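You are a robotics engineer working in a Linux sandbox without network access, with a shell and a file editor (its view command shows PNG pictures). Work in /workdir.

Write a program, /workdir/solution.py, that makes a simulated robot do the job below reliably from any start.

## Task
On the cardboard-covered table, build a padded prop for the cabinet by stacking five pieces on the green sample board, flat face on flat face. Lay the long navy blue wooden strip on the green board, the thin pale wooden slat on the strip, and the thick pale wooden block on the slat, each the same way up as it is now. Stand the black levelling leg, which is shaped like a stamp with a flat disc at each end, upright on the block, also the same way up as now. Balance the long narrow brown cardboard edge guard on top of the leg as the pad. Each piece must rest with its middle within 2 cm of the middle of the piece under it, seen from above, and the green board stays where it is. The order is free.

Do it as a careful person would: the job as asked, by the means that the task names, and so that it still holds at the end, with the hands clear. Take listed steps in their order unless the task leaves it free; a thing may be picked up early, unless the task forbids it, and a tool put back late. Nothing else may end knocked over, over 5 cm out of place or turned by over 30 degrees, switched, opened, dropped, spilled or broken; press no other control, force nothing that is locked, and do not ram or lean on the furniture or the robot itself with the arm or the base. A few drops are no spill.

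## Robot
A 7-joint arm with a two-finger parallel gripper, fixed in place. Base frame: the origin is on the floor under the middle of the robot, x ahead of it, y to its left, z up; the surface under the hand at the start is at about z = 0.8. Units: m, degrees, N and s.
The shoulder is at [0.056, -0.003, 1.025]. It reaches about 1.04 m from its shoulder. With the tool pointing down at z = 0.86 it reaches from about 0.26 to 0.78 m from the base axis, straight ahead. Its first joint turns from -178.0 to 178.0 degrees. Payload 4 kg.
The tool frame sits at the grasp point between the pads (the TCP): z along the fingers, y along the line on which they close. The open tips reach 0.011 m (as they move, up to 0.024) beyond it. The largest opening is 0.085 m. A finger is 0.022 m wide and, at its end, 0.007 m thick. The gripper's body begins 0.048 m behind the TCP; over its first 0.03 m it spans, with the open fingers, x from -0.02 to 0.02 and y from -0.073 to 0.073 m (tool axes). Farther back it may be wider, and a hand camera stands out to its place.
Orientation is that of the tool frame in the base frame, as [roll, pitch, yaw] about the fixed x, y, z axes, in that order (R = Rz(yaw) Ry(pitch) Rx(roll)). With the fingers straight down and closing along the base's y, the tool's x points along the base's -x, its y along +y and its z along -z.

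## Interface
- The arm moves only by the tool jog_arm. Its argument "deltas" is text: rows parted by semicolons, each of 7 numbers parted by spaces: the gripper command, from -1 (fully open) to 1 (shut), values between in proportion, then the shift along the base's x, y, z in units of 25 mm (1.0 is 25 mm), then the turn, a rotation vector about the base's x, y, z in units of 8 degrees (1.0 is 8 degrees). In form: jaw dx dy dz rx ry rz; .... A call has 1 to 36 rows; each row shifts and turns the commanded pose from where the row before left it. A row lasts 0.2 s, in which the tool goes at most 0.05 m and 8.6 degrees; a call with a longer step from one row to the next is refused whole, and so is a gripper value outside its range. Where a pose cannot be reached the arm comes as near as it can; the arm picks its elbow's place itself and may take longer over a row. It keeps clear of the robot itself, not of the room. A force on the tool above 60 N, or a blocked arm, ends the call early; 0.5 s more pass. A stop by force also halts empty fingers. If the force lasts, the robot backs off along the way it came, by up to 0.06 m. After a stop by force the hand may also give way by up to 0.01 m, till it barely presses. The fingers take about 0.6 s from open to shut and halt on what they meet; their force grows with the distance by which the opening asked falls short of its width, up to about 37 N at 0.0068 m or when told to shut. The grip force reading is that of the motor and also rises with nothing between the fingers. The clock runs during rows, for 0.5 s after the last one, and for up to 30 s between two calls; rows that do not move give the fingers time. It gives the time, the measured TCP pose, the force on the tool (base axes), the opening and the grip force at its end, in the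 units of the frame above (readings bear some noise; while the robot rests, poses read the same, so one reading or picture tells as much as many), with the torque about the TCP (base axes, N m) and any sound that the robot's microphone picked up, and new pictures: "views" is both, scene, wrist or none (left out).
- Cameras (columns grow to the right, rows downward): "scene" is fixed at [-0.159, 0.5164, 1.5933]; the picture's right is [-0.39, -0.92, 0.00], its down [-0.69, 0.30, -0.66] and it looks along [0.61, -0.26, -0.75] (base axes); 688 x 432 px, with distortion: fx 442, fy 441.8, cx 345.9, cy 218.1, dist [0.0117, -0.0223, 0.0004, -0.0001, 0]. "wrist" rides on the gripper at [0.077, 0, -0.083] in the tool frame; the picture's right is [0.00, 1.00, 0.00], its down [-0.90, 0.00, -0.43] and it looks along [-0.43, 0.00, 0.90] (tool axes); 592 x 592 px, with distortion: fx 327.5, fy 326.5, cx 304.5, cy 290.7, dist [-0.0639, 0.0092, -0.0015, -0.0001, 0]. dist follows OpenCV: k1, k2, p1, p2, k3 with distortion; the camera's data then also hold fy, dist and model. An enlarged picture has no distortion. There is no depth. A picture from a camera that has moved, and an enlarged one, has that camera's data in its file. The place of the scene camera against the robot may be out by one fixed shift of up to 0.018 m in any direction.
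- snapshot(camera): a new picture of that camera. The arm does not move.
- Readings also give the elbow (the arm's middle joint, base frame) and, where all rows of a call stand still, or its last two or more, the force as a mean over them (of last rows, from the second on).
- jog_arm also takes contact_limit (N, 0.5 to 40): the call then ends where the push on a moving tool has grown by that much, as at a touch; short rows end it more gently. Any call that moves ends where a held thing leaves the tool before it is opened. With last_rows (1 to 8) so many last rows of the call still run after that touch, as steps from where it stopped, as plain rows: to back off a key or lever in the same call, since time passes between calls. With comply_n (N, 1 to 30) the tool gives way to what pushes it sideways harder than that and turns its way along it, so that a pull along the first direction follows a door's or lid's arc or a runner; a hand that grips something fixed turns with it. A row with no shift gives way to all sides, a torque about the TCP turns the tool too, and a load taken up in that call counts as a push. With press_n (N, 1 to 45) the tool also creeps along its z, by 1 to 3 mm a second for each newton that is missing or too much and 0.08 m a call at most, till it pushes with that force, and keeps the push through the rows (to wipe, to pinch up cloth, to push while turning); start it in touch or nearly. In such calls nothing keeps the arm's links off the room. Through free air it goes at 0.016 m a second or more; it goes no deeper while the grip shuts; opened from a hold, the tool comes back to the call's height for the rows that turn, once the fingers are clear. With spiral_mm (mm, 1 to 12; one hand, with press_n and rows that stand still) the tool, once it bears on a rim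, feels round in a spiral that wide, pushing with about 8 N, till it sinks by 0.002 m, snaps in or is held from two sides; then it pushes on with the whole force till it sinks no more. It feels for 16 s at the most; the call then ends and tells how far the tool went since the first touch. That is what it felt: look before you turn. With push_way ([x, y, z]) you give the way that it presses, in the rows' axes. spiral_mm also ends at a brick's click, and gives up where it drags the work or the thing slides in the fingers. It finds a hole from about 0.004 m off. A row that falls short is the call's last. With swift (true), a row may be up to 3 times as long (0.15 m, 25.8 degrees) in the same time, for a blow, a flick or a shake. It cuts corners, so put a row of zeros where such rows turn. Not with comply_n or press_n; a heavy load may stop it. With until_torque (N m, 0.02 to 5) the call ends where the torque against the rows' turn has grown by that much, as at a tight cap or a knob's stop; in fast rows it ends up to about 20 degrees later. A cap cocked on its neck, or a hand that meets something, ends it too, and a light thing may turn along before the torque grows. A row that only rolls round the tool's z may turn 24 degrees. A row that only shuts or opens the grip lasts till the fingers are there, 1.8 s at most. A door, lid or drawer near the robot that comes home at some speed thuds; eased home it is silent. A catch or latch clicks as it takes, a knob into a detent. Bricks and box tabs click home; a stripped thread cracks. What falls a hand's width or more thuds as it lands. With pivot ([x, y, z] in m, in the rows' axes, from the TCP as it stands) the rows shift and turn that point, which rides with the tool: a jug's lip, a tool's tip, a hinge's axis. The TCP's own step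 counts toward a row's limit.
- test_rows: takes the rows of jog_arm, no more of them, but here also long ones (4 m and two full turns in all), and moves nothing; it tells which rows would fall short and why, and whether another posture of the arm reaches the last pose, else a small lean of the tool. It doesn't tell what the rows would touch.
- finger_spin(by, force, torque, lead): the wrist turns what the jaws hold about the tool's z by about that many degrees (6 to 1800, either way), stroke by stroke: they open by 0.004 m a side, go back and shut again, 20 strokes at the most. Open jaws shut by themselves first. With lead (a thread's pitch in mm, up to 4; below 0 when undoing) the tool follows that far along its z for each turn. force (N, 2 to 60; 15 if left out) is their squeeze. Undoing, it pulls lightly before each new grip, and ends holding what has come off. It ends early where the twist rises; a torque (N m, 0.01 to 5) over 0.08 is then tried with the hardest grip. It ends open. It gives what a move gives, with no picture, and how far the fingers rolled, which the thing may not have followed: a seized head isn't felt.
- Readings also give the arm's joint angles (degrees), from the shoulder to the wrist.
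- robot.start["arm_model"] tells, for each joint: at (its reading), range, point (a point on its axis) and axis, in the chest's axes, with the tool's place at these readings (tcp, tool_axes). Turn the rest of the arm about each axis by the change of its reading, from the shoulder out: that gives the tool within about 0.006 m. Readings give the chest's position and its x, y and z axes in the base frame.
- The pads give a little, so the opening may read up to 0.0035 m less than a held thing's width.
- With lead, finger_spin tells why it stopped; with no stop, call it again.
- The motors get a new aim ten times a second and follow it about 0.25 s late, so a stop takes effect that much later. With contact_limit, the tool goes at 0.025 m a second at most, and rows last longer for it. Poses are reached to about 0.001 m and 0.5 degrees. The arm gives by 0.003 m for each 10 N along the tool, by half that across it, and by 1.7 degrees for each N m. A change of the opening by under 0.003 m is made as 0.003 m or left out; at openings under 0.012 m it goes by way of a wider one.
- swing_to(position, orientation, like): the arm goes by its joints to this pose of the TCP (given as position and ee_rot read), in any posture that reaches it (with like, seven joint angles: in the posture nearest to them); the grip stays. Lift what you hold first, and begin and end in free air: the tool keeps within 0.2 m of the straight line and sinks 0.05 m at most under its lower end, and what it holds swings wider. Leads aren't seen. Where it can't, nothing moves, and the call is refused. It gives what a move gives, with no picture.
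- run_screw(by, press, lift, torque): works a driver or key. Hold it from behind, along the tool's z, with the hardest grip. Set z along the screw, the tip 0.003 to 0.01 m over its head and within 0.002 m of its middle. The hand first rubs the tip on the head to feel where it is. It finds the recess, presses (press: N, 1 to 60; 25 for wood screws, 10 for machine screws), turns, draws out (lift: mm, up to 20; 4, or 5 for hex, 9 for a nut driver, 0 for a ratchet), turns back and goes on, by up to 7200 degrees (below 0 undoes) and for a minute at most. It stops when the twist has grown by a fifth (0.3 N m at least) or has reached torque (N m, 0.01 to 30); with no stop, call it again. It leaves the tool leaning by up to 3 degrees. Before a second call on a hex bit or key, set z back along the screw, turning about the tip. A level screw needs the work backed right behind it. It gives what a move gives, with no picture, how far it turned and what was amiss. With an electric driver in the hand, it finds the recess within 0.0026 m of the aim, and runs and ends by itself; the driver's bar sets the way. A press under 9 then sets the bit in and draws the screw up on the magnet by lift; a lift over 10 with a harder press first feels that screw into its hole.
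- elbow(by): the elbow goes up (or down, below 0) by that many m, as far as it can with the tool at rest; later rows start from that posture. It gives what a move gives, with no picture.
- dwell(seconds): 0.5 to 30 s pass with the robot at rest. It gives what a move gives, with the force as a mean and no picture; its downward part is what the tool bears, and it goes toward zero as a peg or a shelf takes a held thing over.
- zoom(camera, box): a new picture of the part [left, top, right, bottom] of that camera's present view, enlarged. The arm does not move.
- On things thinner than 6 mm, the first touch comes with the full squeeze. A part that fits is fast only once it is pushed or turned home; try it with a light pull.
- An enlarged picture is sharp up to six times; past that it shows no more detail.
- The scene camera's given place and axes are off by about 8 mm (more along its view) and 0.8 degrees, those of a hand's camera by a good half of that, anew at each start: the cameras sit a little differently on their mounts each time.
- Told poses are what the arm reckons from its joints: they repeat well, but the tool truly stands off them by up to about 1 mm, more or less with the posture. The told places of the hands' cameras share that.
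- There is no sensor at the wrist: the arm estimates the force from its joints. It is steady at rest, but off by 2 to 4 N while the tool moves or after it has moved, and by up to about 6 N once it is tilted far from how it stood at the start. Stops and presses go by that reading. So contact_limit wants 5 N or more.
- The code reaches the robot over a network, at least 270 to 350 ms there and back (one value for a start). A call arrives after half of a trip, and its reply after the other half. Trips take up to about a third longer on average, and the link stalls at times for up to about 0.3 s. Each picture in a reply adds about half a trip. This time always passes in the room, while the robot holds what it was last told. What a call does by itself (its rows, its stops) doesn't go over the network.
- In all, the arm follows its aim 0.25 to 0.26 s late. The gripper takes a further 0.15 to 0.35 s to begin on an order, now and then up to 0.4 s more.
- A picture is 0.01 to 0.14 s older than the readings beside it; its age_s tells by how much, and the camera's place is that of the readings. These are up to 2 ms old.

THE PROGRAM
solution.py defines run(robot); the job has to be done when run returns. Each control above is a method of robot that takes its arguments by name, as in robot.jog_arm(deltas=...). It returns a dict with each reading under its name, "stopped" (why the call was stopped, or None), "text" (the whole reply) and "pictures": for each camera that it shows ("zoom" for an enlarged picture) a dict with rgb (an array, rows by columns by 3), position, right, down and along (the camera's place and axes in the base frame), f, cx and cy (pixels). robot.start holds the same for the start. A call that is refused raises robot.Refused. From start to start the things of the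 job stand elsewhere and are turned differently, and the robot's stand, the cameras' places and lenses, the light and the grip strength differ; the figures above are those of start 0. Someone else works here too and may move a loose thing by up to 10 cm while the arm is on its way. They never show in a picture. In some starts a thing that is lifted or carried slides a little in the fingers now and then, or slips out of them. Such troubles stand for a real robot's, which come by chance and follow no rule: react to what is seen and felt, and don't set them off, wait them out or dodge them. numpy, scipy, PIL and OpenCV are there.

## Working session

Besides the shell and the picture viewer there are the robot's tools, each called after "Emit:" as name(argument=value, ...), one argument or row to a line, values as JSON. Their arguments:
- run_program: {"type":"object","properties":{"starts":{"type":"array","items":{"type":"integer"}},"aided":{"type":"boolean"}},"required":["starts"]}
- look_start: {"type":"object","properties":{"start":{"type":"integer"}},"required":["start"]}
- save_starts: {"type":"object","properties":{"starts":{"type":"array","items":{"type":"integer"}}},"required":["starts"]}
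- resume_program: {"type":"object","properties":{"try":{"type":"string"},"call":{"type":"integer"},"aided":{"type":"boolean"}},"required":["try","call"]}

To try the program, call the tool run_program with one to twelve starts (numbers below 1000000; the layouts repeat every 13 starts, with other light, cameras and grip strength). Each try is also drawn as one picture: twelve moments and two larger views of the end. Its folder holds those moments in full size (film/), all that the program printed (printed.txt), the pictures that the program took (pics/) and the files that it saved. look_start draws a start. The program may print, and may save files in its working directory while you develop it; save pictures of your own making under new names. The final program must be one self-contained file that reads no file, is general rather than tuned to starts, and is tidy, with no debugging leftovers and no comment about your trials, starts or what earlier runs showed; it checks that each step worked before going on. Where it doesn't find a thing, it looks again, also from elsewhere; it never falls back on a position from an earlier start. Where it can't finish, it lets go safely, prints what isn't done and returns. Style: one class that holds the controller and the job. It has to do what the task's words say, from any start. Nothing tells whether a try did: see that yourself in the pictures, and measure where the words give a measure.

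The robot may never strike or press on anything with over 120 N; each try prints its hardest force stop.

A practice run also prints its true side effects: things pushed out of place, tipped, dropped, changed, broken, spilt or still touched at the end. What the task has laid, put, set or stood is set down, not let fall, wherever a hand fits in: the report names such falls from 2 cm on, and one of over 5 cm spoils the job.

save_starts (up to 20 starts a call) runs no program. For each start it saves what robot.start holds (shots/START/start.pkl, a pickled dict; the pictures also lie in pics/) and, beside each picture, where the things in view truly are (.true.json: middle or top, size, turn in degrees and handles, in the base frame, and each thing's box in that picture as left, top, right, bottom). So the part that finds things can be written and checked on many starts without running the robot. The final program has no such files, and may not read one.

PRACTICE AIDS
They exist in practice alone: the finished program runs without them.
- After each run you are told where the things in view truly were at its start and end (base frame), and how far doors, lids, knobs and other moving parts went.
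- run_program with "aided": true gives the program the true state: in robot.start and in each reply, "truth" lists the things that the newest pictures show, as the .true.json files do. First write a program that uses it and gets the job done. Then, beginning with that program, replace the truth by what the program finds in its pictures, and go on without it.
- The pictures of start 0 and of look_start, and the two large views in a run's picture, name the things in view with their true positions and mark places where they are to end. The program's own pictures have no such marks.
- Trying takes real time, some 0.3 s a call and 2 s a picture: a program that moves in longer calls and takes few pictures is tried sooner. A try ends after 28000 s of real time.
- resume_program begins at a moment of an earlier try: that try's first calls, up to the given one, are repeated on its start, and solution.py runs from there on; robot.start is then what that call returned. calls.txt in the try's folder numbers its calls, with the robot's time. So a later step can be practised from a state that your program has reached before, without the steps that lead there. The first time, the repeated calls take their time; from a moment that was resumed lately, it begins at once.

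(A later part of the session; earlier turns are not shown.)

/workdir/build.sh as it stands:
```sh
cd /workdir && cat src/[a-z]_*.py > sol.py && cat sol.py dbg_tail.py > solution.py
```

View /workdir/v/m.png

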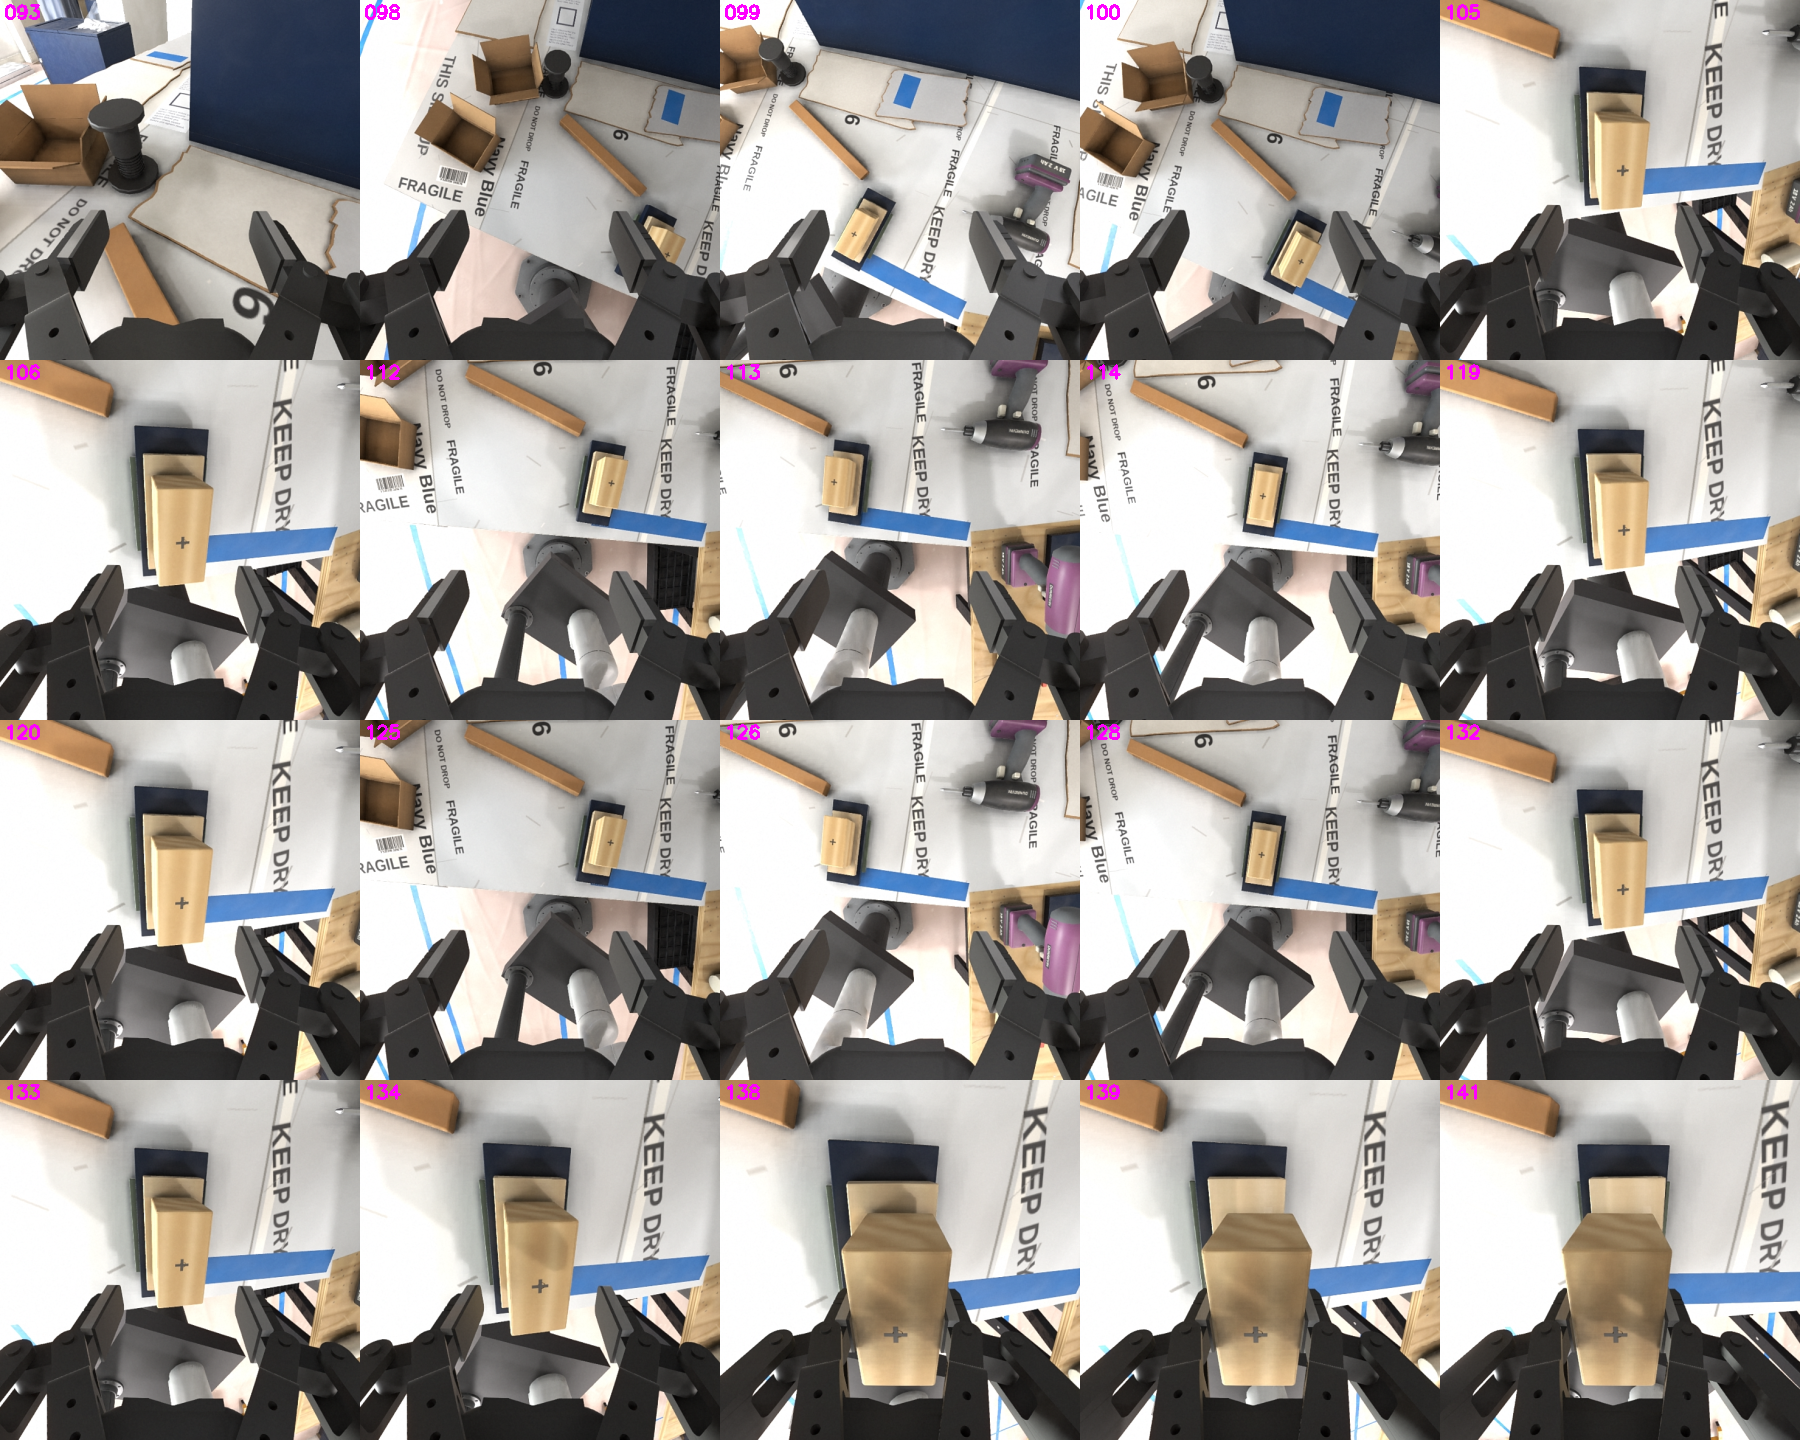

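```bash
cd /workdir && sh build.sh
```

```text
(no output)
```

Emit:
run_program(
  starts=[218,213],
  aided=true,
)

```text
start 218: the program ran to its end; ended at 306 s after 104 calls; force stops 0; side effects: none; picture: runs/028_start218/film.png
truly, at the start (base frame, m): filler offcut middle [0.605, 0.36, 0.809], turned -45.0 degrees; sage finish sample middle [0.387, 0.257, 0.806], turned 120.0 degrees; face frame rail middle [0.194, 0.527, 0.809], turned 45.0 degrees; corner block middle [0.498, 0.168, 0.83], turned -45.0 degrees; levelling leg middle [0.479, 0.646, 0.855], turned 158.0 degrees; cardboard edge guard middle [0.424, 0.497, 0.813], turned -77.0 degrees; compact drill direction switch middle [0.492, -0.181, 0.951], slid to 0.0 (shut 0.0, open 0.008); compact drill middle [0.462, -0.216, 0.93], turned -135.0 degrees; compact drill trigger middle [0.478, -0.201, 0.94], slid to -0.0 (shut 0.0, open 0.008); battery pack middle [0.495, -0.184, 0.822], turned -135.0 degrees; impact driver direction switch middle [0.719, 0.066, 0.835], slid to 0.0 (shut 0.0, open 0.008); impact driver trigger middle [0.714, 0.092, 0.832], slid to -0.0 (shut 0.0, open 0.008); impact driver middle [0.711, 0.115, 0.832], turned 125.0 degrees
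truly, at the end (base frame, m): filler offcut middle [0.387, 0.257, 0.821], turned 30.0 degrees; sage finish sample middle [0.388, 0.257, 0.806], turned 120.0 degrees; face frame rail middle [0.387, 0.259, 0.84], turned 120.0 degrees; corner block middle [0.387, 0.26, 0.88], turned 30.0 degrees; levelling leg middle [0.388, 0.26, 0.961], turned -151.0 degrees; cardboard edge guard middle [0.388, 0.261, 1.025], turned -75.0 degrees
truly, parts that move: compact drill direction switch slides from 0 (shut) to 8 (open) mm: 0 at the start, 0 to 0 on the way, 0 at the end; compact drill trigger slides from 0 (shut) to 8 (open) mm: -0 at the start, -0 to -0 on the way, -0 at the end; impact driver direction switch slides from 0 (shut) to 8 (open) mm: 0 at the start, 0 to 0 on the way, 0 at the end; impact driver trigger slides from 0 (shut) to 8 (open) mm: -0 at the start, -0 to -0 on the way, -0 at the end; near hanging rail screw slides from 0 (shut) to 8 (open) mm: 0 at the start, 0 to 0 on the way, 0 at the end
104 The prop is built.
calls 105 real 752 gaps [2, 1, 1, 1, 0]

start 213: the program ran to its end; ended at 319 s after 115 calls; force stops 0; side effects: none; picture: runs/028_start213/film.png
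truly, at the start (base frame, m): filler offcut middle [0.629, 0.335, 0.809], turned -45.0 degrees; sage finish sample middle [0.326, 0.302, 0.806], turned 25.0 degrees; face frame rail middle [0.23, 0.492, 0.809], turned 45.0 degrees; corner block middle [0.527, 0.123, 0.83], turned -45.0 degrees; levelling leg middle [0.593, 0.574, 0.855], turned 151.0 degrees; cardboard edge guard middle [0.435, 0.47, 0.813], turned -77.0 degrees; impact driver middle [0.746, 0.08, 0.832], turned 125.0 degrees
truly, at the end (base frame, m): filler offcut middle [0.326, 0.301, 0.821], turned -65.0 degrees; sage finish sample middle [0.326, 0.302, 0.806], turned 25.0 degrees; face frame rail middle [0.324, 0.301, 0.84], turned 24.0 degrees; corner block middle [0.324, 0.3, 0.88], turned -65.0 degrees; levelling leg middle [0.322, 0.299, 0.961], turned -164.0 degrees; cardboard edge guard middle [0.322, 0.299, 1.025], turned -81.0 degrees
truly, parts that move: impact driver trigger slides from 0 (shut) to 8 (open) mm: -0 at the start, -0 to -0 on the way, -0 at the end; impact driver direction switch slides from 0 (shut) to 8 (open) mm: 0 at the start, 0 to 0 on the way, 0 at the end; near hanging rail screw slides from 0 (shut) to 8 (open) mm: 0 at the start, 0 to 0 on the way, 0 at the end
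72 replan leg
89 Looking again: the guard is not where it was.
115 The prop is built.
calls 116 real 777 gaps [1, 1, 1, 2, 0]
```

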